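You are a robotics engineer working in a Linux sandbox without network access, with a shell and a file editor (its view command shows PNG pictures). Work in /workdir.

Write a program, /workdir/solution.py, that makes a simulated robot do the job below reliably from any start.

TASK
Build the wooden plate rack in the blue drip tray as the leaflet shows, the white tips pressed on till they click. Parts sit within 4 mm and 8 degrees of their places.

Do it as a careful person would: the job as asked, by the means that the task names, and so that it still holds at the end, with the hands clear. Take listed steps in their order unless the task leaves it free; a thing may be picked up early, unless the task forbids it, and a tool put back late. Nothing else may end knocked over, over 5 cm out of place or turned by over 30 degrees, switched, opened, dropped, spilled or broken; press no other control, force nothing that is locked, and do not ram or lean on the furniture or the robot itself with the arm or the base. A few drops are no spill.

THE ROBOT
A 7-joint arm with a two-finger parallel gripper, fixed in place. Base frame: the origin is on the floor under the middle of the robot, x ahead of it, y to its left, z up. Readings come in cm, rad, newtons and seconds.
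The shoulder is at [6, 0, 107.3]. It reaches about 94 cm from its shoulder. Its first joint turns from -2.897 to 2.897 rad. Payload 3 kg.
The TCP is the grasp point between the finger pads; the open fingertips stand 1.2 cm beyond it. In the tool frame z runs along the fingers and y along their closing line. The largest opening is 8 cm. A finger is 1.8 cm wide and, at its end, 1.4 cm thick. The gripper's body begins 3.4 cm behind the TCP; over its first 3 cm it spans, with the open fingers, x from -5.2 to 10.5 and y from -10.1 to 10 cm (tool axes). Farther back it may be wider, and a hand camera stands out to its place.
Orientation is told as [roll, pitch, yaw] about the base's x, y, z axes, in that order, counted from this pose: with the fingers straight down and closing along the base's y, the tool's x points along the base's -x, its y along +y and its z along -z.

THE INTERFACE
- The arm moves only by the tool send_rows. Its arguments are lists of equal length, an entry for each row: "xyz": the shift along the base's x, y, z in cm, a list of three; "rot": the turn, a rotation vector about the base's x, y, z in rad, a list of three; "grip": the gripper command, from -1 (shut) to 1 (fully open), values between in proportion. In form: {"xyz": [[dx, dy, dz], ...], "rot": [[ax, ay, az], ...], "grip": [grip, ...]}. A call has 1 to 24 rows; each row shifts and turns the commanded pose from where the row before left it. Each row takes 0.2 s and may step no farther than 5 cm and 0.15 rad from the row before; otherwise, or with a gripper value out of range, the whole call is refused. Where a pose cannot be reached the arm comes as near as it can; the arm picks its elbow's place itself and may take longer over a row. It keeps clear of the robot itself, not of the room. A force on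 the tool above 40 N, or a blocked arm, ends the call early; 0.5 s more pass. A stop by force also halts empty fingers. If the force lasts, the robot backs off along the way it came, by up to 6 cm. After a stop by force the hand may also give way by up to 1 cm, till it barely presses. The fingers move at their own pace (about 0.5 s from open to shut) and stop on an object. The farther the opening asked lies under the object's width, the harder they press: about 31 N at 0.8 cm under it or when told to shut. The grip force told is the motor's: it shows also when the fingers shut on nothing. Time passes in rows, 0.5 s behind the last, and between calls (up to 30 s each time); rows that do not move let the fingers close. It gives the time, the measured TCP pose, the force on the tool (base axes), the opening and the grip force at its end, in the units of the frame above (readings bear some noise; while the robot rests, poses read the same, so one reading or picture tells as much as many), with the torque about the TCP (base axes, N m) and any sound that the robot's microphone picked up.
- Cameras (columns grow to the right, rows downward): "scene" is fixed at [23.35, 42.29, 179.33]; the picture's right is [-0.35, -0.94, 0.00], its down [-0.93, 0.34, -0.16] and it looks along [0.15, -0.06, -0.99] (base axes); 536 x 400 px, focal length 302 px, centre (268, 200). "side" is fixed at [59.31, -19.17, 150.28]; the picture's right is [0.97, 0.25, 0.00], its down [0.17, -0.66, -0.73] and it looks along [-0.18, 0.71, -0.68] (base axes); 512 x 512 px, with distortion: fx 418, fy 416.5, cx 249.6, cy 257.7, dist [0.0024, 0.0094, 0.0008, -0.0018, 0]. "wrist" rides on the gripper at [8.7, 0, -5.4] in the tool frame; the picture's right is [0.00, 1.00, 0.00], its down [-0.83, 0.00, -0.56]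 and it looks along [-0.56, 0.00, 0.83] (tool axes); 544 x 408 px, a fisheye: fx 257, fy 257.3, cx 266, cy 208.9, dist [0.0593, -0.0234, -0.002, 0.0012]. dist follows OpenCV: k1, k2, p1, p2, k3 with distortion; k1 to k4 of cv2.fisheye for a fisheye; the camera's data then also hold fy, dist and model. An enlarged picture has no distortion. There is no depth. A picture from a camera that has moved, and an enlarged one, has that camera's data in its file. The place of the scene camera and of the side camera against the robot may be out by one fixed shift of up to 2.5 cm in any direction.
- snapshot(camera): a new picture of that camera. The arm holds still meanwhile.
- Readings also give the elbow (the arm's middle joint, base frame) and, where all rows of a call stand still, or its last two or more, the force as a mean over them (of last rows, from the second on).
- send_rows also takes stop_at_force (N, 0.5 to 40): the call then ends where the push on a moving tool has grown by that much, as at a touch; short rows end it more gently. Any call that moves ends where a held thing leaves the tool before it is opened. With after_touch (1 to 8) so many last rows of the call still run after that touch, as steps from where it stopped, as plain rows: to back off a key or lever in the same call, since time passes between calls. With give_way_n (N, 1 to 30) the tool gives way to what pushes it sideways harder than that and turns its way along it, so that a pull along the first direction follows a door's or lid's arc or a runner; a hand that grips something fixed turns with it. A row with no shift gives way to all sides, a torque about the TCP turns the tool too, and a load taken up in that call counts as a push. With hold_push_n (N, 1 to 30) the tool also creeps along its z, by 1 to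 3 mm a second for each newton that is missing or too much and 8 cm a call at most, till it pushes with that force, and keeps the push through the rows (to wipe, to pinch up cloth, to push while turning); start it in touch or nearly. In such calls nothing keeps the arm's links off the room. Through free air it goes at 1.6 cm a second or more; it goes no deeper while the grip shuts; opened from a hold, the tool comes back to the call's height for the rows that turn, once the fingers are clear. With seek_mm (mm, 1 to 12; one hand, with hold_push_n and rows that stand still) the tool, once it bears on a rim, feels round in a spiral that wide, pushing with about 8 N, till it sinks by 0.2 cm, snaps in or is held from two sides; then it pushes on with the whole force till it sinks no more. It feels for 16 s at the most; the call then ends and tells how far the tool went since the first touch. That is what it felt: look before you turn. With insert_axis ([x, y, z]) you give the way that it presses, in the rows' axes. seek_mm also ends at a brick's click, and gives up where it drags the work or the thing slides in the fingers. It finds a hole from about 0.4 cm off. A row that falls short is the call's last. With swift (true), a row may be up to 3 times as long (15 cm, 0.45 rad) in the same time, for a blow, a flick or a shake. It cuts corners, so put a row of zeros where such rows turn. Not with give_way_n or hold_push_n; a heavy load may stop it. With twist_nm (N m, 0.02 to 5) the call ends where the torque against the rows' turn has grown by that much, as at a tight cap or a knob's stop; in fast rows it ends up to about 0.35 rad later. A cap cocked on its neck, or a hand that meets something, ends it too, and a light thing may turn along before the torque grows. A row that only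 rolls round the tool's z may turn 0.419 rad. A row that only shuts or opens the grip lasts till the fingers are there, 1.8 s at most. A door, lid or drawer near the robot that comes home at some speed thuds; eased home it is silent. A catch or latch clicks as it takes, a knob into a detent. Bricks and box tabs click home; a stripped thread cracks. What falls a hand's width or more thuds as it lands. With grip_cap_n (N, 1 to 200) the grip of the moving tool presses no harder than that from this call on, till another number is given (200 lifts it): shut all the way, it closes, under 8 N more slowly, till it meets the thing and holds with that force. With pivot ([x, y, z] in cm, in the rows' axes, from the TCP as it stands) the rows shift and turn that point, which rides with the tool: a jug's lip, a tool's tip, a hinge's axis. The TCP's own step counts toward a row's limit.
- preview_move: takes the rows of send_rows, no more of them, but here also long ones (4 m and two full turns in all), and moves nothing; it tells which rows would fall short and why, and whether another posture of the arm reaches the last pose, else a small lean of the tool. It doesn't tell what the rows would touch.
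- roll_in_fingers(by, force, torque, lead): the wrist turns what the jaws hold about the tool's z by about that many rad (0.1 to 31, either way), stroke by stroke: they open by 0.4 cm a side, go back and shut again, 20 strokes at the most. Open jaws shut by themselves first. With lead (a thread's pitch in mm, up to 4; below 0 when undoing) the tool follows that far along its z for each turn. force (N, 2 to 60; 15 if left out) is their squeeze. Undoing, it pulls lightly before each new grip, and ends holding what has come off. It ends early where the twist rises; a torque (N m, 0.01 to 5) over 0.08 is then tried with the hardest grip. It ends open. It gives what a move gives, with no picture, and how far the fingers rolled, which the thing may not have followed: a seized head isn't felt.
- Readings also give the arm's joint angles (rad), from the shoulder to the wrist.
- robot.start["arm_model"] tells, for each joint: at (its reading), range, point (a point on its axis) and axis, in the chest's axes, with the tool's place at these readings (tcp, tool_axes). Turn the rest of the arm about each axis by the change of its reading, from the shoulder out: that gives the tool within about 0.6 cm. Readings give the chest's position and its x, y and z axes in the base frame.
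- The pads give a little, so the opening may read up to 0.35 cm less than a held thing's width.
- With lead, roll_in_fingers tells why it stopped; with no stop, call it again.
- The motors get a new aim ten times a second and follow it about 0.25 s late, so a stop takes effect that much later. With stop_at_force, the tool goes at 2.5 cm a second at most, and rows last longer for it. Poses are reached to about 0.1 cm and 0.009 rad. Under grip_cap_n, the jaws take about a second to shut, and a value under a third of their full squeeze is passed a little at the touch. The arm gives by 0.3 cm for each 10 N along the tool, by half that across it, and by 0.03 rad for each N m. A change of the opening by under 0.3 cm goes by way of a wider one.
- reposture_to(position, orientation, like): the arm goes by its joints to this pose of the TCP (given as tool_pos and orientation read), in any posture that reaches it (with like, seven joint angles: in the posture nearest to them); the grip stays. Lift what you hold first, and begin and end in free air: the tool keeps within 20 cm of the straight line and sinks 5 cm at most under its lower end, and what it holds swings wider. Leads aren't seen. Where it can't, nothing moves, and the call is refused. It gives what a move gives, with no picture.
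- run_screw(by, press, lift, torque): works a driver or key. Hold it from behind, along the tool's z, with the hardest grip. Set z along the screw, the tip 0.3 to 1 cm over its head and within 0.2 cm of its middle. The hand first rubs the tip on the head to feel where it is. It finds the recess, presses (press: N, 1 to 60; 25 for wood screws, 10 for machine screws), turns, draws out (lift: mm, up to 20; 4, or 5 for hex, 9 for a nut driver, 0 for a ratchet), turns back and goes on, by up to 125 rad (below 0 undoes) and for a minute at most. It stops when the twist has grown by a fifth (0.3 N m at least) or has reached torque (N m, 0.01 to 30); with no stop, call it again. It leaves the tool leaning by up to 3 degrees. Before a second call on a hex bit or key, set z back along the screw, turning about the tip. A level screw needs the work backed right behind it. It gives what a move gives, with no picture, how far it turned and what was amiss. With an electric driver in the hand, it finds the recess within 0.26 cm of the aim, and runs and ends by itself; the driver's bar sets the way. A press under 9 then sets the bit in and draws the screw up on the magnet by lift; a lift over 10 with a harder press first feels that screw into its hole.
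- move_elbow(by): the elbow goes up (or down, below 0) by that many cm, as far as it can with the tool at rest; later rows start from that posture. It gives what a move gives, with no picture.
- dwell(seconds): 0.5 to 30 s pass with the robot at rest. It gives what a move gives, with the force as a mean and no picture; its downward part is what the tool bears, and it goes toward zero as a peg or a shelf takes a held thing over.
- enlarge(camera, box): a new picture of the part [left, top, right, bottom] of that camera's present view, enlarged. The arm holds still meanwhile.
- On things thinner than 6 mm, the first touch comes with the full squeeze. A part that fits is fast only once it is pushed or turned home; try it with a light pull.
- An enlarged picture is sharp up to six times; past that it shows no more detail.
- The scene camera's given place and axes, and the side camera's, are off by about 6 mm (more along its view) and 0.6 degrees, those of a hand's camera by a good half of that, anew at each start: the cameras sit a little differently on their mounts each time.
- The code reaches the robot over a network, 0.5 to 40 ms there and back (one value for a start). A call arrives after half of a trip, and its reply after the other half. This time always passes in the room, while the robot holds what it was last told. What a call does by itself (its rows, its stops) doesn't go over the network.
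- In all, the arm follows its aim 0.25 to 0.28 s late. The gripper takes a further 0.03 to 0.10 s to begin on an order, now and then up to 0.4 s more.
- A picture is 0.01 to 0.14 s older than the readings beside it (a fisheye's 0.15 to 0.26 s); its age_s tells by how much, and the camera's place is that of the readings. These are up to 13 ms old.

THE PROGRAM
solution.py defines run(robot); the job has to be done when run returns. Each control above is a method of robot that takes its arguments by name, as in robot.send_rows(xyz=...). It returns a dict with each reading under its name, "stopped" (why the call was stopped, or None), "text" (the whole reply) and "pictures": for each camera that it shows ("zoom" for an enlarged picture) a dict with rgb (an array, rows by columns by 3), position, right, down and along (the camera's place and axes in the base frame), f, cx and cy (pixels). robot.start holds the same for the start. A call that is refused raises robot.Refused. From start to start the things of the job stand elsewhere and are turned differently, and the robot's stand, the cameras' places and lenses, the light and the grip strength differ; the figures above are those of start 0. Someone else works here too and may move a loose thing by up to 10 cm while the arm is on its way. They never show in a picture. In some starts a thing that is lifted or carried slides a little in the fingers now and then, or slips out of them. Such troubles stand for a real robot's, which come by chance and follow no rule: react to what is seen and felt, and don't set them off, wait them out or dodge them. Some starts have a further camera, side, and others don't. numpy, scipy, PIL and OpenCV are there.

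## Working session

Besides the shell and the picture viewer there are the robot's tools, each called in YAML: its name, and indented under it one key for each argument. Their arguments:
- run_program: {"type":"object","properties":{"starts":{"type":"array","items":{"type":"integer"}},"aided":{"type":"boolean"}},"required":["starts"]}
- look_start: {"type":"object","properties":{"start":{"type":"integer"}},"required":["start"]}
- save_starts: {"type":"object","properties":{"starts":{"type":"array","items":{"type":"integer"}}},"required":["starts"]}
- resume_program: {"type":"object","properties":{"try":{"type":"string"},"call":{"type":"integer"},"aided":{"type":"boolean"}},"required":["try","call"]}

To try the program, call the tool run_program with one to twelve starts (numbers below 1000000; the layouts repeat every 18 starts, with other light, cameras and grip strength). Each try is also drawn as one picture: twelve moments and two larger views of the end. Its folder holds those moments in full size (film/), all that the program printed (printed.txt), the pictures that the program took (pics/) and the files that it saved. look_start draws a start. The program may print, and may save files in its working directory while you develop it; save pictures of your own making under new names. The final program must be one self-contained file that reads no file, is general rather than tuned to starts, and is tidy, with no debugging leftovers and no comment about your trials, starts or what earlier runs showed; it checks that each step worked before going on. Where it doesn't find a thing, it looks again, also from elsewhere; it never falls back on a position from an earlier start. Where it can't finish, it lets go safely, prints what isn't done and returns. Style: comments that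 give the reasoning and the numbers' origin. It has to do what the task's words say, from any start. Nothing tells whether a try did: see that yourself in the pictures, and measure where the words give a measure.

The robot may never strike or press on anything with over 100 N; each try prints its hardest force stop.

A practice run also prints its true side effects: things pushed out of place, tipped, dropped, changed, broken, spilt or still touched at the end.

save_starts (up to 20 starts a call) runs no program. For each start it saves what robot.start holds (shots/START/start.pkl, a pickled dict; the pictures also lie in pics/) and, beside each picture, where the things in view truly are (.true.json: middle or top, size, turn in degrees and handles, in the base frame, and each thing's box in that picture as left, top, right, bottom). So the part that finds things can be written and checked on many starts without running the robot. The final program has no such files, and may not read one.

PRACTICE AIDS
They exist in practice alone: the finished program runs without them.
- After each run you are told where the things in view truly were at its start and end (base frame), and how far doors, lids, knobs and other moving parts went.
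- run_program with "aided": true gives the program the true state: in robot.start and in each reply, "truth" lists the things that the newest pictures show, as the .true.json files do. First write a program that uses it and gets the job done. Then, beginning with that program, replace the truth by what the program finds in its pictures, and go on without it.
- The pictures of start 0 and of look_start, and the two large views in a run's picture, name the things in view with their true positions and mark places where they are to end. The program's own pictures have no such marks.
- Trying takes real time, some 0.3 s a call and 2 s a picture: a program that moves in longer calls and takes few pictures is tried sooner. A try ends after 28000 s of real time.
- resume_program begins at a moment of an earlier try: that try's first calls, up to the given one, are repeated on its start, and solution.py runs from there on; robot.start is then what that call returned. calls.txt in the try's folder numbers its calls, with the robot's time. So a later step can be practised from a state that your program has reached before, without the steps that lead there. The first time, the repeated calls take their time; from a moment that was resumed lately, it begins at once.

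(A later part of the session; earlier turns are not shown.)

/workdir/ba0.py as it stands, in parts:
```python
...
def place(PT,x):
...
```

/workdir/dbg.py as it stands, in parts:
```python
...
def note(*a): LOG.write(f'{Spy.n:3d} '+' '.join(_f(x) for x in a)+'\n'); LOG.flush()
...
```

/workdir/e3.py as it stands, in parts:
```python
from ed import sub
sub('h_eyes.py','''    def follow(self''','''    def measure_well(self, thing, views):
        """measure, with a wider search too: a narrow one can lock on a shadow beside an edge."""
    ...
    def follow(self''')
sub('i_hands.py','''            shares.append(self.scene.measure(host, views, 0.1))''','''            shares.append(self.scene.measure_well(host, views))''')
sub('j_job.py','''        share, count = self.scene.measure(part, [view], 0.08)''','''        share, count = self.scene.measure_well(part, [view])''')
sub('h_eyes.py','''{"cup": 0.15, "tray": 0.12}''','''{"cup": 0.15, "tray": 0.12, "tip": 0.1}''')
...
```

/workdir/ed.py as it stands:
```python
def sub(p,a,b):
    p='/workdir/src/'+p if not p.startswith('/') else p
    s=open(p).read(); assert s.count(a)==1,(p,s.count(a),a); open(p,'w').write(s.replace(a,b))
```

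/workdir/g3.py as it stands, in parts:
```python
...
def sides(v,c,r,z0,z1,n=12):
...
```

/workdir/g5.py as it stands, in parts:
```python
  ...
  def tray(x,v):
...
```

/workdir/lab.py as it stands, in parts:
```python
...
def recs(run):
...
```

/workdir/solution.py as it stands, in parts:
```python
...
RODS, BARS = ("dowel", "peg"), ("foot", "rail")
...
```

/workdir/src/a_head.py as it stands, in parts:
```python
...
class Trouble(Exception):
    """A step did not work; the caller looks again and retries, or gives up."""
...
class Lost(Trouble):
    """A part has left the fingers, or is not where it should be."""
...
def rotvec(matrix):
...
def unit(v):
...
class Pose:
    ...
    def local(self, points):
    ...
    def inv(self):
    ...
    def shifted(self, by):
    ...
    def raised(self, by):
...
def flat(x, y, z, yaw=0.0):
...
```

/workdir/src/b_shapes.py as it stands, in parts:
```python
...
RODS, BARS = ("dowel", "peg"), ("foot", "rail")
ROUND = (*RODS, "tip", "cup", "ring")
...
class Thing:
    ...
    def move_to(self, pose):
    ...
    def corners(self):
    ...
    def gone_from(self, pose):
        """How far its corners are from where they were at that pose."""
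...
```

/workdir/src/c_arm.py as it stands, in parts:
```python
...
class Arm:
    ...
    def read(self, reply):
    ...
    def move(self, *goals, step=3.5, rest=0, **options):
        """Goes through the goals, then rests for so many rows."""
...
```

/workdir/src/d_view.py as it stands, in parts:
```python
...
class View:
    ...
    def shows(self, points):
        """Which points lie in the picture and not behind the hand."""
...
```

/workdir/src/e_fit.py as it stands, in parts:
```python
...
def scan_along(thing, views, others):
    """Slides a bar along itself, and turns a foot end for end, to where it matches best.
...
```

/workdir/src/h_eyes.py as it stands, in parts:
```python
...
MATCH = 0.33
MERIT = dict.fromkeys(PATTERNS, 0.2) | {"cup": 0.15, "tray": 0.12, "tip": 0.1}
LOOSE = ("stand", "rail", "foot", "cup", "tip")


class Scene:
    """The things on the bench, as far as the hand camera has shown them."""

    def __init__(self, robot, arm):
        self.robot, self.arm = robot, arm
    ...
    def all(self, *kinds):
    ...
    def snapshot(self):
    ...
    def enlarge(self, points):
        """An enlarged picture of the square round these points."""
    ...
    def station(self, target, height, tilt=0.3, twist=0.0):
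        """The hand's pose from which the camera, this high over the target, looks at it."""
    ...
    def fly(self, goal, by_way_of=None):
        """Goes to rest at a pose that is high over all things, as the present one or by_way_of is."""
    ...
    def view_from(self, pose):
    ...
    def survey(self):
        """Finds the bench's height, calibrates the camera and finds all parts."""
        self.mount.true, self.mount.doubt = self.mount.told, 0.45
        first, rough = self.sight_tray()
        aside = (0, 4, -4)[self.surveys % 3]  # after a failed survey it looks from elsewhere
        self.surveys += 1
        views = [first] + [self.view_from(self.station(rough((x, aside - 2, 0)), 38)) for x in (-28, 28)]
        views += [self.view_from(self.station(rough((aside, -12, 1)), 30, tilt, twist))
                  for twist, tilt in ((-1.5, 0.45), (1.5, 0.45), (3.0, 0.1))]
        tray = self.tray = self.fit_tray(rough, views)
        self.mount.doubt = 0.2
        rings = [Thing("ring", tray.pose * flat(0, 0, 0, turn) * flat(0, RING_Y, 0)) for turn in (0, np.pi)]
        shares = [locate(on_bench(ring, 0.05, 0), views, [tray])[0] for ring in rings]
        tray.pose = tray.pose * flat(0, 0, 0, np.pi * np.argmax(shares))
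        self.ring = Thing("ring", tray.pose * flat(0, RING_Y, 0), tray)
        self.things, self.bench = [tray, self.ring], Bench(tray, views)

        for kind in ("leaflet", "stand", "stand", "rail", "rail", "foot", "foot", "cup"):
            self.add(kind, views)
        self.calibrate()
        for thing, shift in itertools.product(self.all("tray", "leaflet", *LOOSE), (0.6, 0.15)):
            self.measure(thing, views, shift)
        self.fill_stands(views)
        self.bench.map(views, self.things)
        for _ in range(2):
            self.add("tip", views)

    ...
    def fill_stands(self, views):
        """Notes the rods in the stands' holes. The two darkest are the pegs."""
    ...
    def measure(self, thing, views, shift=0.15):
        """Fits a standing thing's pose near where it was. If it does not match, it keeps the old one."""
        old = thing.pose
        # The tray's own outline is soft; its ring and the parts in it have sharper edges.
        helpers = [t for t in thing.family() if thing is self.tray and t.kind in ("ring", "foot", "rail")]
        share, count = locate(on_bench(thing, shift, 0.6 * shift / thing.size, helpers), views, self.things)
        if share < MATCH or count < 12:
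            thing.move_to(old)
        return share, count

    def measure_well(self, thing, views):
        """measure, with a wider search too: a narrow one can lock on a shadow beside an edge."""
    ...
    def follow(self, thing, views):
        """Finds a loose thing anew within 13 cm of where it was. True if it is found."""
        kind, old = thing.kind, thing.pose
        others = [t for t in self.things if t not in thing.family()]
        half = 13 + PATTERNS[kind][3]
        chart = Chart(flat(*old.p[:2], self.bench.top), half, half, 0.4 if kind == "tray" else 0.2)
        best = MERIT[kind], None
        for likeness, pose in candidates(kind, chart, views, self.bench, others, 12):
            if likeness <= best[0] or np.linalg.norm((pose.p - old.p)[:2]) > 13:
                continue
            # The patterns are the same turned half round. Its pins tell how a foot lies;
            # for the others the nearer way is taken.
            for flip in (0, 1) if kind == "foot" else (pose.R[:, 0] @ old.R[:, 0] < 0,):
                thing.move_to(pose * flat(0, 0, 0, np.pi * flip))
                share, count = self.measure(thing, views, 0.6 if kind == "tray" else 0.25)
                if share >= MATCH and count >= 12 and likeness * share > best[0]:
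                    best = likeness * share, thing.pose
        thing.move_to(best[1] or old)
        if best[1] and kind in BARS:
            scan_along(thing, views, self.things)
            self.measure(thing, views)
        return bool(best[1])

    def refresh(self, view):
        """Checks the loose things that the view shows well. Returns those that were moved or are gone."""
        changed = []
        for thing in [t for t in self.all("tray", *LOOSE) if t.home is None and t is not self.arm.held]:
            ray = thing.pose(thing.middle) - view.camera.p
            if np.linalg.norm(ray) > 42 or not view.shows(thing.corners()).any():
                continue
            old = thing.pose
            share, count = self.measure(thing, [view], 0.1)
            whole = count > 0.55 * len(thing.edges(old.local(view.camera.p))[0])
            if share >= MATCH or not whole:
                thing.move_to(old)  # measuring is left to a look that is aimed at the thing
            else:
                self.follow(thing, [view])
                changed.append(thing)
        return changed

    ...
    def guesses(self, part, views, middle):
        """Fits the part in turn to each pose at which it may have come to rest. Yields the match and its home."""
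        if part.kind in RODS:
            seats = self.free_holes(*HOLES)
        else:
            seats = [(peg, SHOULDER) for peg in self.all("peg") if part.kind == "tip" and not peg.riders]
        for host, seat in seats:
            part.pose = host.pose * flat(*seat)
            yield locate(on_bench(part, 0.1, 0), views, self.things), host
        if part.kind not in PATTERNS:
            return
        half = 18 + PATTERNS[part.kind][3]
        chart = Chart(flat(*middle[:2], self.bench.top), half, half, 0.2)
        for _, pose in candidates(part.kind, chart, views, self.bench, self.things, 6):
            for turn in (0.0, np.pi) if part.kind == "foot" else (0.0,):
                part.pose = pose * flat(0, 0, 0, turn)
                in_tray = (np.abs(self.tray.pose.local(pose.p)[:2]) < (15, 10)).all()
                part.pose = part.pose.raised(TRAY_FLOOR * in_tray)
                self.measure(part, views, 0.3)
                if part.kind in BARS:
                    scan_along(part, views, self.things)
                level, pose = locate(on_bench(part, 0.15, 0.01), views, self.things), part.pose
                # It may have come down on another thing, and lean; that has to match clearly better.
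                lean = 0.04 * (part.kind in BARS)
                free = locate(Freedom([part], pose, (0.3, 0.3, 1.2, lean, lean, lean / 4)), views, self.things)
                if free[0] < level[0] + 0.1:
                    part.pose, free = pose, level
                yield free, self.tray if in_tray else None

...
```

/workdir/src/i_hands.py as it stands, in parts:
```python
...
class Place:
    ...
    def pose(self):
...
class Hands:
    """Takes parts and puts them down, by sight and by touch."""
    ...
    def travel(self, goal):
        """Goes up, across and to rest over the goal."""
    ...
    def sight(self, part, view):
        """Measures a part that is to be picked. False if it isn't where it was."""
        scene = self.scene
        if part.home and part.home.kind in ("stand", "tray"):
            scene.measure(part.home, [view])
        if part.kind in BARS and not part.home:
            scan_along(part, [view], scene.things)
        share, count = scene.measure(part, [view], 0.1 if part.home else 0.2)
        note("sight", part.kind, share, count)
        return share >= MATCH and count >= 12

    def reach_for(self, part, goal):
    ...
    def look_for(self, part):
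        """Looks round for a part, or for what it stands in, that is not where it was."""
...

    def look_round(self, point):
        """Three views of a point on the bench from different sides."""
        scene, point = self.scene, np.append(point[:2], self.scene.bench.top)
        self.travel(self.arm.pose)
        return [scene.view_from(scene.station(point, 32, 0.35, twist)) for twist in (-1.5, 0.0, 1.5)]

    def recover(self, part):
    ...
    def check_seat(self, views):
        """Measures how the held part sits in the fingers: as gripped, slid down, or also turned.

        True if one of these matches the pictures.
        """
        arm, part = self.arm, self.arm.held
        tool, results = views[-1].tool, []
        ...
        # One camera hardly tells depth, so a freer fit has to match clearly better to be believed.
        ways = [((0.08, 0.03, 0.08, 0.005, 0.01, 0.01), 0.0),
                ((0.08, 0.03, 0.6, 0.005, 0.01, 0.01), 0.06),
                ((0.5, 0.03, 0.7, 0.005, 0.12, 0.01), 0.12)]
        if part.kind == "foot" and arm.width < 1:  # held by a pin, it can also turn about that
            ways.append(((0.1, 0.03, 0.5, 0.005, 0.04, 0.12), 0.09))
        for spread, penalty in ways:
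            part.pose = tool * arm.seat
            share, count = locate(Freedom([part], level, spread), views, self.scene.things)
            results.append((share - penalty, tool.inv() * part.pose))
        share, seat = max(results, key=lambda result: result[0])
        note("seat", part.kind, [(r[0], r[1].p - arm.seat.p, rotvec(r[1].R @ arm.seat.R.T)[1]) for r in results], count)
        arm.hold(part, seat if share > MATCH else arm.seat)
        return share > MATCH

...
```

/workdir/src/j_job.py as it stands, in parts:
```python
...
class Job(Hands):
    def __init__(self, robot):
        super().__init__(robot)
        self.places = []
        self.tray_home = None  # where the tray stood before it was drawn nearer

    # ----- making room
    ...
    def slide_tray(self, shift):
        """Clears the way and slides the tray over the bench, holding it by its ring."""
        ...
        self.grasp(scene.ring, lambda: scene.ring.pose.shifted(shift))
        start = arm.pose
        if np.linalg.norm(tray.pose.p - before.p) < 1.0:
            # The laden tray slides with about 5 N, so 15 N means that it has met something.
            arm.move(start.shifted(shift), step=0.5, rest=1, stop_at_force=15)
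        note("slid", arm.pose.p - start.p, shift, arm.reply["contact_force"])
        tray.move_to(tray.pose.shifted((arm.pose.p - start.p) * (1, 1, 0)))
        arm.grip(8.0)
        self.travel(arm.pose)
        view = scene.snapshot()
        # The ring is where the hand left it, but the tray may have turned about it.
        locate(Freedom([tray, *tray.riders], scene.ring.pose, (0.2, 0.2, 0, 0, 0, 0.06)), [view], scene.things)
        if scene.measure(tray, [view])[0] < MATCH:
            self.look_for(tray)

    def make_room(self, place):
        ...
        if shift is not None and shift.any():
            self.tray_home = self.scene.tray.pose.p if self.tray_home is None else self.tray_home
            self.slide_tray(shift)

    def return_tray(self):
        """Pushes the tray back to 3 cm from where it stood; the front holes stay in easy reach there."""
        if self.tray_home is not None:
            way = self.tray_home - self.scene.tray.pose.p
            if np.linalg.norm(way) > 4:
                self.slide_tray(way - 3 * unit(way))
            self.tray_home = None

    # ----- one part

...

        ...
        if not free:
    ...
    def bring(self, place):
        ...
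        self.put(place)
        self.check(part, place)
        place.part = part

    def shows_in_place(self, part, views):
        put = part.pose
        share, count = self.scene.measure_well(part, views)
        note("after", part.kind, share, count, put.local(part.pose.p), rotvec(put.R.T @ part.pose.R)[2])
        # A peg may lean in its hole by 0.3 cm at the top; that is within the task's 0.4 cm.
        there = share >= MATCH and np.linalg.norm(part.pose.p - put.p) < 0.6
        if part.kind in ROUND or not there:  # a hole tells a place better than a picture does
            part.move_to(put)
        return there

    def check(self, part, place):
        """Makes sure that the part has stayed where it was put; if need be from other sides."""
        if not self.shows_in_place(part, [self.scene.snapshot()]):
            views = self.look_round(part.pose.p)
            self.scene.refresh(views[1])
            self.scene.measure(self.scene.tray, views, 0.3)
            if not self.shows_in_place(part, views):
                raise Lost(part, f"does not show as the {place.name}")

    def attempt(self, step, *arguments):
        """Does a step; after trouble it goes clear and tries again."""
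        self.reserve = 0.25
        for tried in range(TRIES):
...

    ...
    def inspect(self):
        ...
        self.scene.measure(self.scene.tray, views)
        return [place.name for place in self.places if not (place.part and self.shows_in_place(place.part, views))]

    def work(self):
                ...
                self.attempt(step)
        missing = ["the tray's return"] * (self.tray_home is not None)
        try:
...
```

```bash
cd /workdir; cat > q.py <<'E'
import re,glob,sys,collections,numpy as np
D=collections.defaultdict(list)
for d in sorted(sum([glob.glob(f'runs/{p}_start*') for p in sys.argv[1:]],[])):
    L=open(d+'/notes.txt').read().split('\n'); last=max([int(l.split()[0]) for l in L if l.strip() and l.split()[0].isdigit()]); prev=''
    for l in L:
        m=re.match(r'\s*(\d+) (after|sight|host) (\w+) \(?([\d.]+) ([\d.]+)',l)
        if m and int(m[1])<last and float(m[5])>=12: D[m[2],m[3]].append((float(m[4]),d[14:]+':'+m[1]))
        m=re.match(r'\s*(\d+) seat (\w+) ',l)
        if m: D['seat',m[2]].append((max(float(x) for x in re.findall(r'\((-?[\d.]+) \[',l)),d[14:]+':'+m[1]))
for k,v in sorted(D.items()):
    v.sort(); print(k,len(v),'med',v[len(v)//2][0],'low',' '.join(f'{a}@{b}' for a,b in v[:4]))
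E
python3 q.py 018; python3 st.py 018 | cut -c1-200; grep -h -B1 "down 14" runs/018_start{36,38,40,41,42,44,47}/notes.txt | grep -v "^--" | cut -c1-70 | paste - - | head -30
```

```text
('after', 'cup') 7 med 0.58 low 0.48@40:489 0.49@41:460 0.51@42:555 0.58@47:474
('after', 'dowel') 70 med 0.62 low 0.38@38:278 0.4@47:361 0.42@36:214 0.42@38:256
('after', 'foot') 18 med 0.64 low 0.38@45:78 0.42@45:47 0.52@36:48 0.52@43:47
('after', 'peg') 14 med 0.63 low 0.49@38:365 0.57@36:386 0.59@38:386 0.61@44:436
('after', 'rail') 16 med 0.68 low 0.54@38:107 0.54@45:168 0.56@38:129 0.64@36:90
('after', 'tip') 14 med 0.59 low 0.46@38:408 0.54@38:429 0.54@47:450 0.55@41:420
('host', 'foot') 126 med 0.71 low 0.29@45:404 0.32@45:125 0.32@45:278 0.33@45:308
('host', 'peg') 28 med 0.75 low 0.49@38:399 0.49@44:504 0.5@38:420 0.52@36:421
('host', 'rail') 140 med 0.85 low 0.48@38:334 0.56@38:267 0.56@38:288 0.57@38:245
('host', 'stand') 2 med 0.61 low 0.53@44:352 0.61@44:355
('host', 'tray') 50 med 0.6 low 0.42@38:455 0.42@45:35 0.42@45:39 0.46@44:63
('seat', 'cup') 8 med 0.78 low 0.73@38:459 0.73@47:466 0.77@36:445 0.78@42:548
('seat', 'dowel') 70 med 0.88 low 0.73@38:270 0.78@36:248 0.79@36:208 0.79@38:248
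('seat', 'foot') 19 med 0.82 low 0.65@44:63 0.66@45:70 0.67@38:76 0.68@38:55
('seat', 'peg') 16 med 0.84 low 0.56@44:397 0.56@44:405 0.76@38:378 0.77@38:358
('seat', 'rail') 41 med 0.8 low 0.39@45:190 0.53@45:211 0.56@45:160 0.58@45:198
('seat', 'tip') 14 med 0.68 low 0.61@38:423 0.64@47:423 0.65@41:390 0.66@36:424
('sight', 'cup') 29 med 0.38 low 0.27@38:431 0.28@40:464 0.3@38:441 0.31@41:431
('sight', 'dowel') 140 med 0.65 low 0.37@44:299 0.38@36:278 0.4@38:301 0.45@38:304
('sight', 'foot') 42 med 0.76 low 0.44@45:55 0.46@45:58 0.48@45:52 0.54@45:49
('sight', 'peg') 30 med 0.71 low 0.45@38:367 0.52@38:347 0.54@38:370 0.56@38:350
('sight', 'rail') 57 med 0.75 low 0.1@42:137 0.63@38:85 0.63@38:89 0.66@38:109
('sight', 'ring') 20 med 0.57 low 0.43@42:101 0.44@44:242 0.48@42:321 0.5@40:258
('sight', 'tip') 31 med 0.58 low 0.09@44:442 0.44@41:399 0.45@44:493 0.47@38:388
018_start36 19 stuck 3 | cup:h2 0.77 x-0.48 z0.45 r-0.00
018_start38 19 stuck 1 | left foot!33    stopped: stopped in row 9: the held thing left the tool; the com | left foot!33 the foot has slipped out of the fingers | front rail:h1 0.71 x-0.031 z0.18 r-0.
018_start40 19 stuck 3 | cup!464 the cup is no longer where it was | cup:h1 0.79 x0.084 z0.16 r-0.00
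018_start41 19 stuck 4 | cup!425 the cup is no longer where it was | cup!431 the cup is no longer where it was | cup!437 the cup is no longer where it was
018_start42 19 stuck 5 | back rail!137 the rail is no longer where it was | cup:h2 0.78 x-0.35 z0.34 r0.00
018_start43 4 stuck 0 | back rail!104    stopped: stopped in row 8: the held thing left the tool; the co | back rail!104    extra {'heard': 'thud, thud'} | back rail!104 the rail has slipped out of th
018_start44 19 stuck 6 | right foot:h3 0.65 x0.11 z0.32 r-0.01 | left tip!442 the tip is no longer where it was | cup!520 the cup is no longer where it was | cup:h1 0.81 x-0.16 z0.19 r-0.00
018_start45 4 stuck 15 | right foot!52 the foot is no longer where it was | front rail!96 the place of the front rail is not where it was | front rail!125 the place of the front rail is not where it w
018_start47 19 stuck 7 | cup:h2 0.73 x-0.39 z0.36 r-0.00
188 down 10 [0.14 0.13 1.46] (-0.20 0.30 -0.90) [0.000 -0.004 -0.000]	190 down 14 [0.089 0.15 0.001] (0.20 0.60 1.70) [0.000 -0.004 -0.000]
294 down 10 [0.009 0.11 1.44] (0.40 0.40 0.40) [0.005 -0.001 0.000]	296 down 14 [-0.021 0.21 -0.031] (0.70 0.70 0.20) [0.007 -0.002 0.001]
318 down 10 [0.055 0.11 1.47] (-0.90 -0.30 0.70) [-0.000 0.005 0.001]	320 down 14 [0.055 0.13 0.002] (-0.10 0.30 1.10) [0.003 -0.001 -0.001]
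251 down 10 [0.10 0.070 1.49] (-0.80 -0.50 0.50) [0.006 0.001 0.000]	253 down 14 [0.11 0.050 0.011] (0.40 0.40 1.70) [-0.004 -0.003 0.000]
283 down 10 [0.030 0.079 1.47] (0.10 -0.50 0.20) [0.006 0.003 -0.002]	285 down 14 [-0.010 0.16 0.012] (0.10 0.30 1.80) [0.003 -0.004 0.000]
307 down 10 [-0.010 0.072 1.43] (-0.10 -0.30 0.80) [-0.001 -0.006 -0.0	309 down 14 [0.020 0.082 0.016] (0.90 0.50 0.10) [0.001 -0.006 -0.001]
393 down 10 [0.089 0.17 1.66] (-0.80 -0.10 1.10) [0.007 0.005 -0.001]	395 down 14 [0.099 0.15 -0.009] (0.60 0.20 0.70) [0.009 -0.003 -0.000]
130 down 10 [0.028 -0.002 1.49] (-0.50 -0.90 2.00) [0.000 -0.004 -0.00	132 down 14 [-0.022 0.048 0.056] (-0.90 0.10 2.30) [0.001 -0.002 0.000
195 down 10 [0.024 0.050 1.52] (0.30 -1.10 1.20) [0.002 0.001 0.000]	197 down 14 [0.054 -0.020 0.048] (0.80 -0.80 2.00) [0.002 0.001 0.000]
242 down 10 [-0.018 0.063 1.51] (0.10 -0.30 -0.50) [0.001 0.004 -0.000	244 down 14 [0.12 0.063 0.067] (-0.70 0.40 1.30) [0.003 0.002 -0.000]
328 down 10 [0.026 0.018 1.47] (0.30 0.60 -0.20) [-0.006 0.005 -0.001]	330 down 14 [0.076 0.028 0.018] (-0.10 -0.80 1.80) [0.001 -0.001 0.000
246 down 10 [-0.002 0.011 1.53] (0.40 -0.50 0.30) [0.004 -0.001 -0.000	248 down 14 [0.078 0.10 0.043] (-0.80 -0.70 2.90) [0.004 0.001 -0.002]
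310 down 10 [0.020 0.14 1.53] (0.40 0.70 0.30) [0.002 -0.000 -0.000]	312 down 14 [0.070 0.090 0.056] (-0.10 -0.50 1.60) [0.002 -0.000 -0.00
349 down 10 [-0.017 0.049 1.43] (0.20 -0.50 0.40) [-0.001 -0.004 0.001	351 down 14 [-0.007 0.049 0.031] (0.80 0.10 1.50) [-0.001 -0.004 0.001
372 down 10 [0.017 0.082 1.44] (0.30 0.50 0.40) [0.001 0.000 -0.000]	374 down 14 [-0.033 0.022 0.027] (-1.10 -0.30 2.60) [0.004 -0.002 -0.0
396 down 10 [0.055 -0.043 1.51] (-0.90 -0.70 0.80) [0.003 -0.006 -0.00	398 down 14 [0.13 -0.023 0.020] (-0.20 0.70 2.20) [0.002 -0.002 -0.000
 43 down 10 [0.059 0.000 0.47] (0.90 -0.30 -0.10) [-0.004 0.004 -0.002	 45 down 14 [0.15 0.010 -0.000] (0.50 -0.70 0.10) [-0.001 0.000 -0.003
169 down 10 [0.021 0.065 1.50] (0.30 -0.50 0.80) [0.005 0.001 0.000]	171 down 14 [0.15 0.025 0.028] (-0.20 -0.20 2.30) [-0.004 -0.002 -0.00
292 down 10 [0.062 0.013 1.47] (0.10 -0.70 -0.50) [-0.001 -0.008 -0.00	294 down 14 [0.072 0.083 0.033] (0.00 -0.40 1.70) [-0.000 -0.003 -0.00
378 down 10 [0.048 0.062 1.54] (0.50 0.00 0.70) [0.000 -0.001 -0.001]	380 down 14 [-0.012 0.062 0.009] (-0.70 -0.20 1.40) [0.003 0.002 -0.00
401 down 10 [-0.046 0.14 2.56] (1.70 0.70 -0.50) [0.002 0.004 0.000]	403 down 14 [-0.006 0.15 0.71] (1.30 -0.60 0.50) [0.007 -0.002 0.000]
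409 down 10 [-0.026 0.081 0.71] (0.80 0.40 0.40) [-0.006 -0.003 0.002]	411 down 14 [-0.016 0.12 0.41] (1.20 0.20 2.30) [0.000 -0.003 0.000]
163 down 10 [0.038 0.014 1.48] (-0.50 -0.10 1.10) [-0.002 0.002 -0.000	165 down 14 [0.11 0.034 0.072] (-0.70 -1.20 3.20) [-0.000 0.001 -0.000
228 down 10 [0.052 0.030 1.48] (-1.10 0.00 0.50) [0.000 -0.001 0.000]	230 down 14 [0.092 0.070 0.035] (0.70 -0.80 1.60) [0.000 -0.001 0.000]
268 down 10 [-0.062 0.015 1.51] (-0.60 0.40 0.20) [0.001 0.001 -0.000]	270 down 14 [0.078 0.11 0.058] (0.50 0.00 2.30) [0.001 0.001 -0.000]
315 down 10 [0.015 -0.058 1.45] (-0.20 -0.30 -0.20) [0.001 0.003 0.000	317 down 14 [0.035 0.042 0.041] (-0.70 -1.20 1.80) [0.002 0.000 0.000]
336 down 10 [0.062 0.059 1.49] (0.50 0.30 -0.50) [-0.006 0.003 -0.000]	338 down 14 [0.10 0.069 0.068] (-0.40 -1.20 3.20) [0.003 0.002 0.000]
379 down 10 [-0.035 0.080 1.65] (-0.10 0.10 -0.30) [-0.001 0.003 -0.00	381 down 14 [0.015 0.17 0.015] (0.20 -0.70 2.20) [0.000 -0.002 -0.000]
402 down 10 [-0.026 0.044 1.63] (0.40 -0.50 0.90) [0.001 -0.005 0.002]	404 down 14 [0.094 0.054 -0.051] (0.00 0.20 1.60) [0.002 0.000 0.001]
```

```bash
cd /workdir; sed -n '/===== left peg/,/===== left tip/p' runs/018_start44/notes.txt | cut -c1-200 | grep -v "sight\|near\|host" | head -16; grep -h "down\|snap\|=====" runs/018_start{44,47}/notes.txt | sed -n '/left tip/,/cup/p' | cut -c1-80; ls runs/018_start44/film
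```

```text
383 ===== left peg 713.00
385 pick peg [0.000 0.000 9.90] [0.000 0.000 0.000] 2.80 23.64 0.06
392 grip 0.92 24.90 (1.00 -0.40 0.10) [0.047 0.012 0.029]
397 seat peg ((0.56 [0.26 0.053 -0.015] 0.02) (0.51 [0.18 0.055 -0.18] 0.01) (0.47 [0.51 0.040 -0.30] 0.01)) 133.00
399 touch [-0.007 0.075 -0.34] (0.50 0.20 1.70)
400 touch [-0.046 0.087 -0.34] (0.20 0.90 1.10)
400 mouth [-0.046 0.087 -0.34] [0.002 0.004 0.000] (0.20 0.90 1.10)
401 down 10 [-0.046 0.14 2.56] (1.70 0.70 -0.50) [0.002 0.004 0.000]
403 down 14 [-0.006 0.15 0.71] (1.30 -0.60 0.50) [0.007 -0.002 0.000]
405 seat peg ((0.56 [0.16 -0.024 0.017] 0.01) (0.52 [0.091 -0.018 -0.15] 0.01) (0.47 [1.03 -0.011 -0.071] 0.12)) 132.00
408 mouth [0.020 0.032 0.14] [-0.006 -0.000 0.000] (0.70 -0.30 -0.80)
409 down 10 [-0.026 0.081 0.71] (0.80 0.40 0.40) [-0.006 -0.003 0.002]
411 down 14 [-0.016 0.12 0.41] (1.20 0.20 2.30) [0.000 -0.003 0.000]
414 after peg 0.62 137.00 [-0.074 0.003 -0.000] 0.00
414 ===== right peg 764.70
416 pick peg [0.000 0.000 9.90] [0.000 0.000 0.000] 2.80 12.54 0.08
436 ===== left tip 798.90
464    extra {'heard': 'snap'}
464 down 10 [-0.072 -0.034 -0.12] (-0.10 -0.40 1.60) [0.006 -0.009 -0.000]
467 ===== right tip 844.20
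488 down 4 [0.020 0.048 -0.20] (0.00 1.00 0.00) [0.001 0.001 0.000]
512    extra {'heard': 'snap'}
512 down 10 [0.12 -0.004 -0.077] (0.50 -0.20 1.90) [0.001 0.001 -0.002]
515 ===== cup 922.10
407 ===== left tip 752.60
426    extra {'heard': 'snap'}
426 down 10 [0.039 0.011 -0.13] (0.70 0.30 2.40) [0.002 0.003 -0.000]
429 ===== right tip 785.00
447    extra {'heard': 'snap'}
447 down 10 [0.051 0.17 -0.13] (-0.40 0.10 1.70) [-0.001 -0.006 0.001]
450 ===== cup 816.60
00_0s.png
01_48s.png
02_96s.png
03_124s.png
04_178s.png
05_234s.png
06_330s.png
07_407s.png
08_559s.png
09_699s.png
10_908s.png
11_986s.png
```

```bash
cd /workdir; ls runs/018_start44/o039* runs/018_start44/o040* runs/018_start44/o041*; python3 - <<'E'
import cv2,numpy as np
f='/workdir/runs/018_start44/o%04d.jpg'
I=[cv2.imread(f%n) for n in (391 if 0 else 394,397,405,414)]
I=[cv2.resize(i,None,fx=480/i.shape[0],fy=480/i.shape[0]) for i in I if i is not None]
cv2.imwrite('/tmp/m.png',np.hstack(I))
E
```

```text
runs/018_start44/o0394.jpg
runs/018_start44/o0397.jpg
runs/018_start44/o0405.jpg
runs/018_start44/o0414.jpg
runs/018_start44/o0416.jpg
runs/018_start44/o0419.jpg
```

View /tmp/m.png

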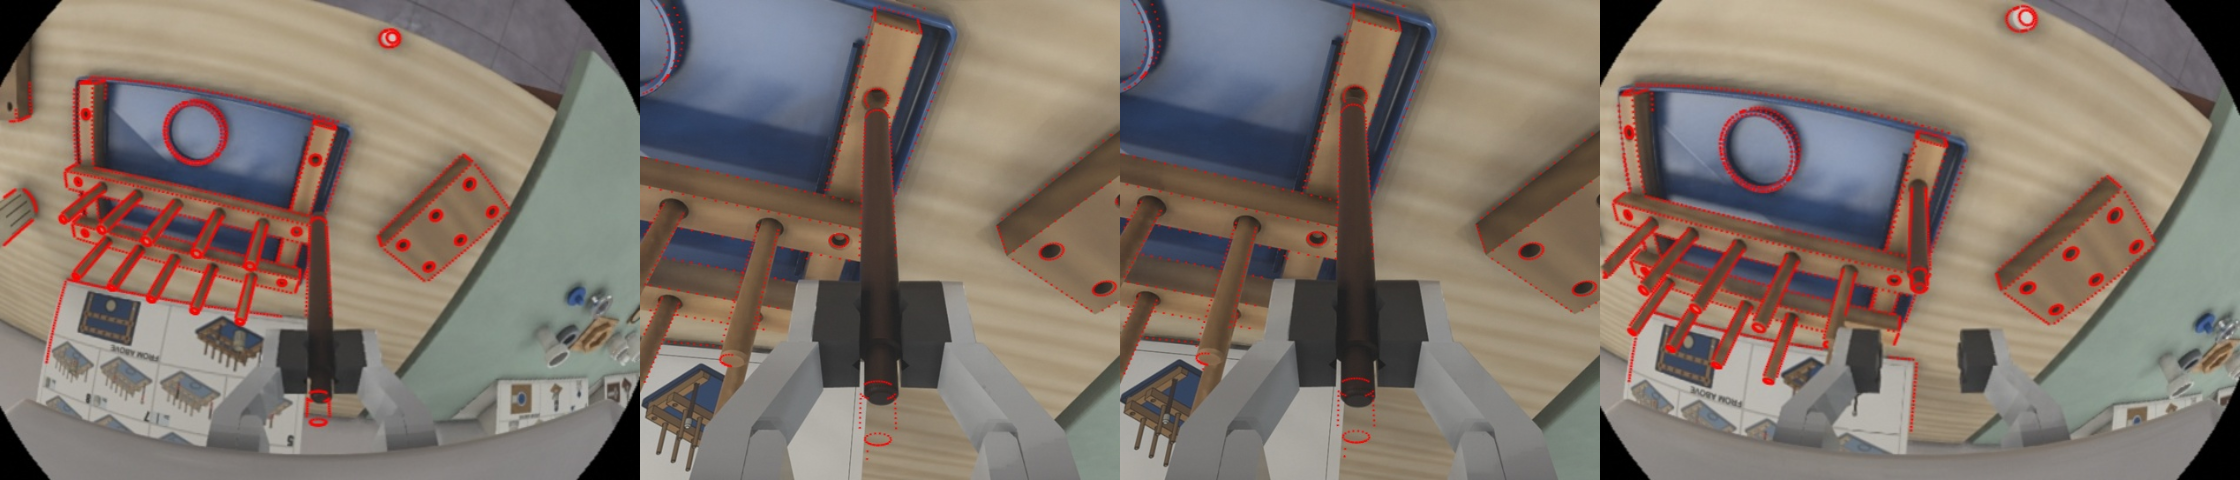

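```bash
cd /workdir; cat > e_.py <<'E'
from ed import sub
# seat hypotheses
sub('i_hands.py','''        ways = [((0.08, 0.03, 0.08, 0.005, 0.01, 0.01), 0.0),
                ((0.08, 0.03, 0.6, 0.005, 0.01, 0.01), 0.06),
                ((0.5, 0.03, 0.7, 0.005, 0.12, 0.01), 0.12)]
        if part.kind == "foot" and arm.width < 1:  # held by a pin, it can also turn about that
            ways.append(((0.1, 0.03, 0.5, 0.005, 0.04, 0.12), 0.09))
        for spread, penalty in ways:
            part.pose = tool * arm.seat
''','''        # Each way is (slide downward, spread of the fit, penalty).
        ways = [(0.0, (0.08, 0.03, 0.08, 0.005, 0.01, 0.01), 0.0),
                (0.0, (0.5, 0.03, 0.7, 0.005, 0.12, 0.01), 0.12)]
        ways += [(slide, (0.08, 0.03, 0.15, 0.005, 0.01, 0.01), 0.06) for slide in (-0.7, -0.35, 0.35, 0.7, 1.05)]
        if part.kind == "foot" and arm.width < 1:  # held by a pin, it can also turn about that
            ways.append((0.0, (0.1, 0.03, 0.5, 0.005, 0.04, 0.12), 0.09))
        for slide, spread, penalty in ways:
            part.pose = (tool * arm.seat).raised(-slide)
''')
sub('i_hands.py','''        note("seat", part.kind, [(r[0], r[1].p - arm.seat.p, rotvec(r[1].R @ arm.seat.R.T)[1]) for r in results], count)''',
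'''        note("seat", part.kind, [(r[0], r[1].p - arm.seat.p, rotvec(r[1].R @ arm.seat.R.T)[1]) for r in (results[0], (share, seat))], count)''')
# match rule
sub('h_eyes.py','''LOOSE = ("stand", "rail", "foot", "cup", "tip")
''','''LOOSE = ("stand", "rail", "foot", "cup", "tip")


def matches(thing, share, count):
    """The cup has the bench's colour, so less of its outline shows."""
    return count >= 12 and share >= (0.23 if thing.kind == "cup" else MATCH)
''')
sub('h_eyes.py','''        if share < MATCH or count < 12:
            thing.move_to(old)
''','''        if not matches(thing, share, count):
            thing.move_to(old)
''')
sub('h_eyes.py','if share >= MATCH and count >= 12 and likeness * share > best[0]:','if matches(thing, share, count) and likeness * share > best[0]:')
sub('h_eyes.py','            if share >= MATCH or not whole:','            if matches(thing, share, count) or not whole:')
sub('h_eyes.py','''            # The patterns are the same turned half round. Its pins tell how a foot lies;
            # for the others the nearer way is taken.
            for flip in (0, 1) if kind == "foot" else (pose.R[:, 0] @ old.R[:, 0] < 0,):
                thing.move_to(pose * flat(0, 0, 0, np.pi * flip))
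                share, count = self.measure(thing, views, 0.6 if kind == "tray" else 0.25)
                if matches(thing, share, count) and likeness * share > best[0]:
                    best = likeness * share, thing.pose
''','''            # The patterns are the same turned half round, so the nearer way is taken.
            thing.move_to(pose * flat(0, 0, 0, np.pi * (pose.R[:, 0] @ old.R[:, 0] < 0)))
            share, count = self.measure(thing, views, 0.6 if kind == "tray" else 0.25)
            if matches(thing, share, count) and likeness * share > best[0]:
                best = likeness * share, thing.pose
''')
sub('h_eyes.py','''        self.fill_stands(views)
''','''        self.fill_stands(views)
        for foot in self.all("foot"):
            scan_along(foot, views, self.things)
''')
sub('i_hands.py','        return share >= MATCH and count >= 12\n','        return matches(part, share, count)\n')
sub('i_hands.py','part.kind in BARS and not part.home:','part.kind in BARS:')
# tray
sub('j_job.py','''        self.tray_home = None  # where the tray stood before it was drawn nearer
''','''        self.drawn = np.zeros(3)  # how far the hand has slid the tray from where it stood
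''')
sub('j_job.py','''        start = arm.pose
        if np.linalg.norm(tray.pose.p - before.p) < 1.0:
            # The laden tray slides with about 5 N, so 15 N means that it has met something.
            arm.move(start.shifted(shift), step=0.5, rest=1, stop_at_force=15)
        note("slid", arm.pose.p - start.p, shift, arm.reply["contact_force"])
        tray.move_to(tray.pose.shifted((arm.pose.p - start.p) * (1, 1, 0)))
''','''        start = arm.pose
        if np.linalg.norm(tray.pose.p - before.p) < 1.0:
            # Pushed, the tray jams on the bench unless the hand takes some of its weight.
            # It slides with under 10 N, so 20 N means that it has met something.
            arm.move(start.raised(0.25), rest=1)
            arm.move(start.raised(0.25).shifted(shift), step=0.3, rest=1, stop_at_force=20)
            note("slid", arm.pose.p - start.p, shift, arm.reply["contact_force"])
            arm.move(arm.pose.raised(start.p[2] - arm.pose.p[2]), rest=1)
        slid = (arm.pose.p - start.p) * (1, 1, 0)
        self.drawn += slid
        tray.move_to(tray.pose.shifted(slid))
''')
sub('j_job.py','''        if scene.measure(tray, [view])[0] < MATCH:
            self.look_for(tray)
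''','''        if not matches(tray, *scene.measure(tray, [view])):
            self.look_for(tray)
        if np.linalg.norm(slid - shift) > 1.0:
            raise Trouble("the tray did not slide all the way")
''')
sub('j_job.py','''            self.tray_home = self.scene.tray.pose.p if self.tray_home is None else self.tray_home
''','')
s=open('src/j_job.py').read()
a=s.index('    def return_tray'); b=s.index('    # ----- one part')
s=s[:a]+'''    def return_tray(self):
        """Pushes the tray back to 2.5 cm from where it stood; the front holes stay in easy reach there."""
        if np.linalg.norm(self.drawn) > 3.8:
            self.slide_tray(2.5 * unit(self.drawn) - self.drawn)

'''+s[b:]
a=s.index('    def shows_in_place'); b=s.index('    def attempt')
s=s[:a]+'''    def shows_in_place(self, part, views):
        put = part.pose
        if part.kind == "foot" and not part.riders:
            scan_along(part, views, self.scene.things)
        share, count = self.scene.measure_well(part, views)
        note("after", part.kind, share, count, put.local(part.pose.p), rotvec(put.R.T @ part.pose.R)[2])
        # The play in the fits lets a tip stand 0.3 cm off, and the picture may err by as much.
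        there = matches(part, share, count) and part.gone_from(put) < 0.7
        if part.kind in ROUND or not there:  # a hole tells a place better than a picture does
            part.move_to(put)
        return there

    def is_in_place(self, part, views):
        """True if the part shows where it was put: in these views, or else in close-ups from three sides."""
        if self.shows_in_place(part, views):
            return True
        scene = self.scene
        views = self.look_round(part.pose.p, part)
        scene.measure(scene.tray, views, 0.3)
        return self.shows_in_place(part, views)

'''+s[b:]
open('src/j_job.py','w').write(s)
sub('j_job.py','''        self.check(part, place)
''','''        if not self.is_in_place(part, [self.scene.snapshot()]):
            raise Lost(part, f"does not show as the {place.name}")
''')
sub('j_job.py','place.part and self.shows_in_place(place.part, views)','place.part and self.is_in_place(place.part, views)')
sub('j_job.py','(self.tray_home is not None)','int(np.linalg.norm(self.drawn) > 5)')
sub('i_hands.py','''    def look_round(self, point):
        """Three views of a point on the bench from different sides."""
        scene, point = self.scene, np.append(point[:2], self.scene.bench.top)
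        self.travel(self.arm.pose)
        return [scene.view_from(scene.station(point, 32, 0.35, twist)) for twist in (-1.5, 0.0, 1.5)]
''','''    def look_round(self, point, thing=None):
        """Views of a point on the bench from three sides; enlarged, if they are to show one thing."""
        scene, views = self.scene, []
        self.travel(self.arm.pose)
        for twist in (-1.5, 0.0, 1.5):
            scene.fly(scene.station(np.append(point[:2], scene.bench.top), 32, 0.35, twist))
            views.append(scene.enlarge(np.vstack([thing.corners() + 2, thing.corners() - 2])) if thing
                         else scene.snapshot())
        return views
''')
E
python3 e_.py; cat > t16.py <<'E'
from lab import *
import lab,re,sys
res=[]
lab.note=lambda *a: res.append(a)
class A:
    def hold(s,p,seat): s.seat=seat
for run in sys.argv[1:]:
    R=recs(run); o=[]
    prev=None
    for l in open(f'runs/{run}/notes.txt'):
        m=re.match(r'\s*(\d+) seat (\w+) (.*)',l)
        if not m or int(m[1]) not in R: continue
        H=re.findall(r'\((-?[\d.]+) \[(\S+) (\S+) (\S+)\] (\S+?)\)',l); k=max(range(len(H)),key=lambda i:float(H[i][0]))
        v,K,h=R[int(m[1])]
        if h is None: continue
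        J=Hands.__new__(Hands); J.arm=A(); J.scene=A(); J.scene.things=K; J.arm.held=h; J.arm.width=v.opening
        seat=v.tool.inv()*h.pose; seat.p=seat.p-np.array([float(x) for x in H[k][1:4]])*(0,0,1)*(k>0); J.arm.seat=seat
        J.check_seat([v]); a,b=res[-1][2]
        if k or b[0]>a[0]: o.append(f'{m[1]}{m[2]} old h{k} {H[k][0]} z{H[k][3]} new {a[0]:.2f}>{b[0]:.2f} x{b[1][0]:.2f} z{b[1][2]:.2f}')
    print(run,*o,sep='\n   ')
E
OMP_NUM_THREADS=1 python3 t16.py 018_start44 018_start38 018_start36 016_start19 > /tmp/a & OMP_NUM_THREADS=1 python3 t16.py 018_start42 018_start47 016_start15 016_start25; wait; cat /tmp/a
```

```text
018_start42
   504tip old h0 0.66 z0.000 new 0.66>0.76 x-0.07 z-1.00
   548cup old h2 0.78 z0.34 new 0.65>0.83 x-0.01 z0.33
018_start47
   423tip old h0 0.64 z-0.010 new 0.64>0.75 x-0.06 z-1.00
   444tip old h0 0.69 z0.008 new 0.68>0.68 x-0.06 z-1.00
   466cup old h2 0.73 z0.36 new 0.67>0.79 x0.05 z0.35
016_start15
   260dowel old h0 0.67 z-0.033 new 0.71>0.72 x-0.02 z0.43
   268dowel old h0 0.62 z-0.020 new 0.66>0.75 x0.15 z0.39
   277dowel old h1 0.71 z0.36 new 0.71>0.76 x0.05 z0.35
   351dowel old h1 0.77 z0.30 new 0.72>0.76 x0.00 z0.29
016_start25
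   133dowel old h1 0.80 z0.41 new 0.69>0.85 x0.02 z0.40
018_start44
   63foot old h3 0.65 z0.32 new 0.25>0.66 x0.00 z0.31
   397peg old h0 0.56 z-0.015 new 0.59>0.72 x-0.01 z0.73
   405peg old h0 0.56 z0.017 new 0.59>0.78 x0.02 z0.61
   461tip old h0 0.68 z-0.002 new 0.68>0.77 x-0.07 z-0.99
   537cup old h1 0.81 z0.19 new 0.89>0.89 x-0.02 z0.19
018_start38
   99rail old h1 0.71 z0.18 new 0.67>0.71 x0.00 z0.18
   402tip old h0 0.66 z-0.015 new 0.65>0.72 x-0.06 z-1.01
   459cup old h2 0.73 z0.41 new 0.57>0.79 x0.01 z0.41
018_start36
   401tip old h0 0.68 z0.023 new 0.65>0.81 x-0.06 z-1.00
   424tip old h0 0.66 z0.002 new 0.66>0.77 x-0.29 z-0.99
   445cup old h2 0.77 z0.45 new 0.78>0.81 x-0.01 z0.44
016_start19
   250dowel old h1 0.77 z0.27 new 0.70>0.77 x0.00 z0.26
   379tip old h0 0.68 z0.013 new 0.68>0.75 x-0.06 z-1.00
   400tip old h0 0.66 z0.019 new 0.66>0.80 x-0.05 z-1.01
```

```bash
cd /workdir; cat > e_.py <<'E'
from ed import sub
sub('i_hands.py','''        ways += [(slide, (0.08, 0.03, 0.15, 0.005, 0.01, 0.01), 0.06) for slide in (-0.7, -0.35, 0.35, 0.7, 1.05)]
''','''        slides = (0.35, 0.7, 1.05) + (-0.35, -0.7) * (part.kind in RODS)  # a rim can push a rod up
        ways += [(slide, (0.08, 0.03, 0.15, 0.005, 0.01, 0.01), 0.06) for slide in slides]
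''')
E
python3 e_.py; OMP_NUM_THREADS=1 python3 t16.py 018_start40 018_start38 018_start36 018_start41 015_start12 > /tmp/a & OMP_NUM_THREADS=1 python3 t16.py 018_start42 018_start47 018_start44 015_start10 015_start3 | grep -v cup; wait; grep -v cup /tmp/a; cat src/*.py dbg.py > solution.py; python3 names.py solution.py
```

```text
018_start42
018_start47
018_start44
   63foot old h3 0.65 z0.32 new 0.25>0.66 x0.00 z0.31
   397peg old h0 0.56 z-0.015 new 0.59>0.72 x-0.01 z0.73
   405peg old h0 0.56 z0.017 new 0.59>0.78 x0.02 z0.61
015_start10
015_start3
   45foot old h0 0.29 z0.13 new 0.24>0.64 x0.09 z0.21
   51foot old h1 0.28 z0.83 new 0.21>0.52 x-0.00 z0.91
   57foot old h1 0.26 z0.80 new 0.21>0.61 x0.01 z0.86
   145dowel old h1 0.85 z-0.041 new 0.91>0.91 x0.01 z-0.04
018_start40
018_start38
   99rail old h1 0.71 z0.18 new 0.67>0.71 x0.00 z0.18
018_start36
018_start41
015_start12
undefined set()
unused set() set()
```

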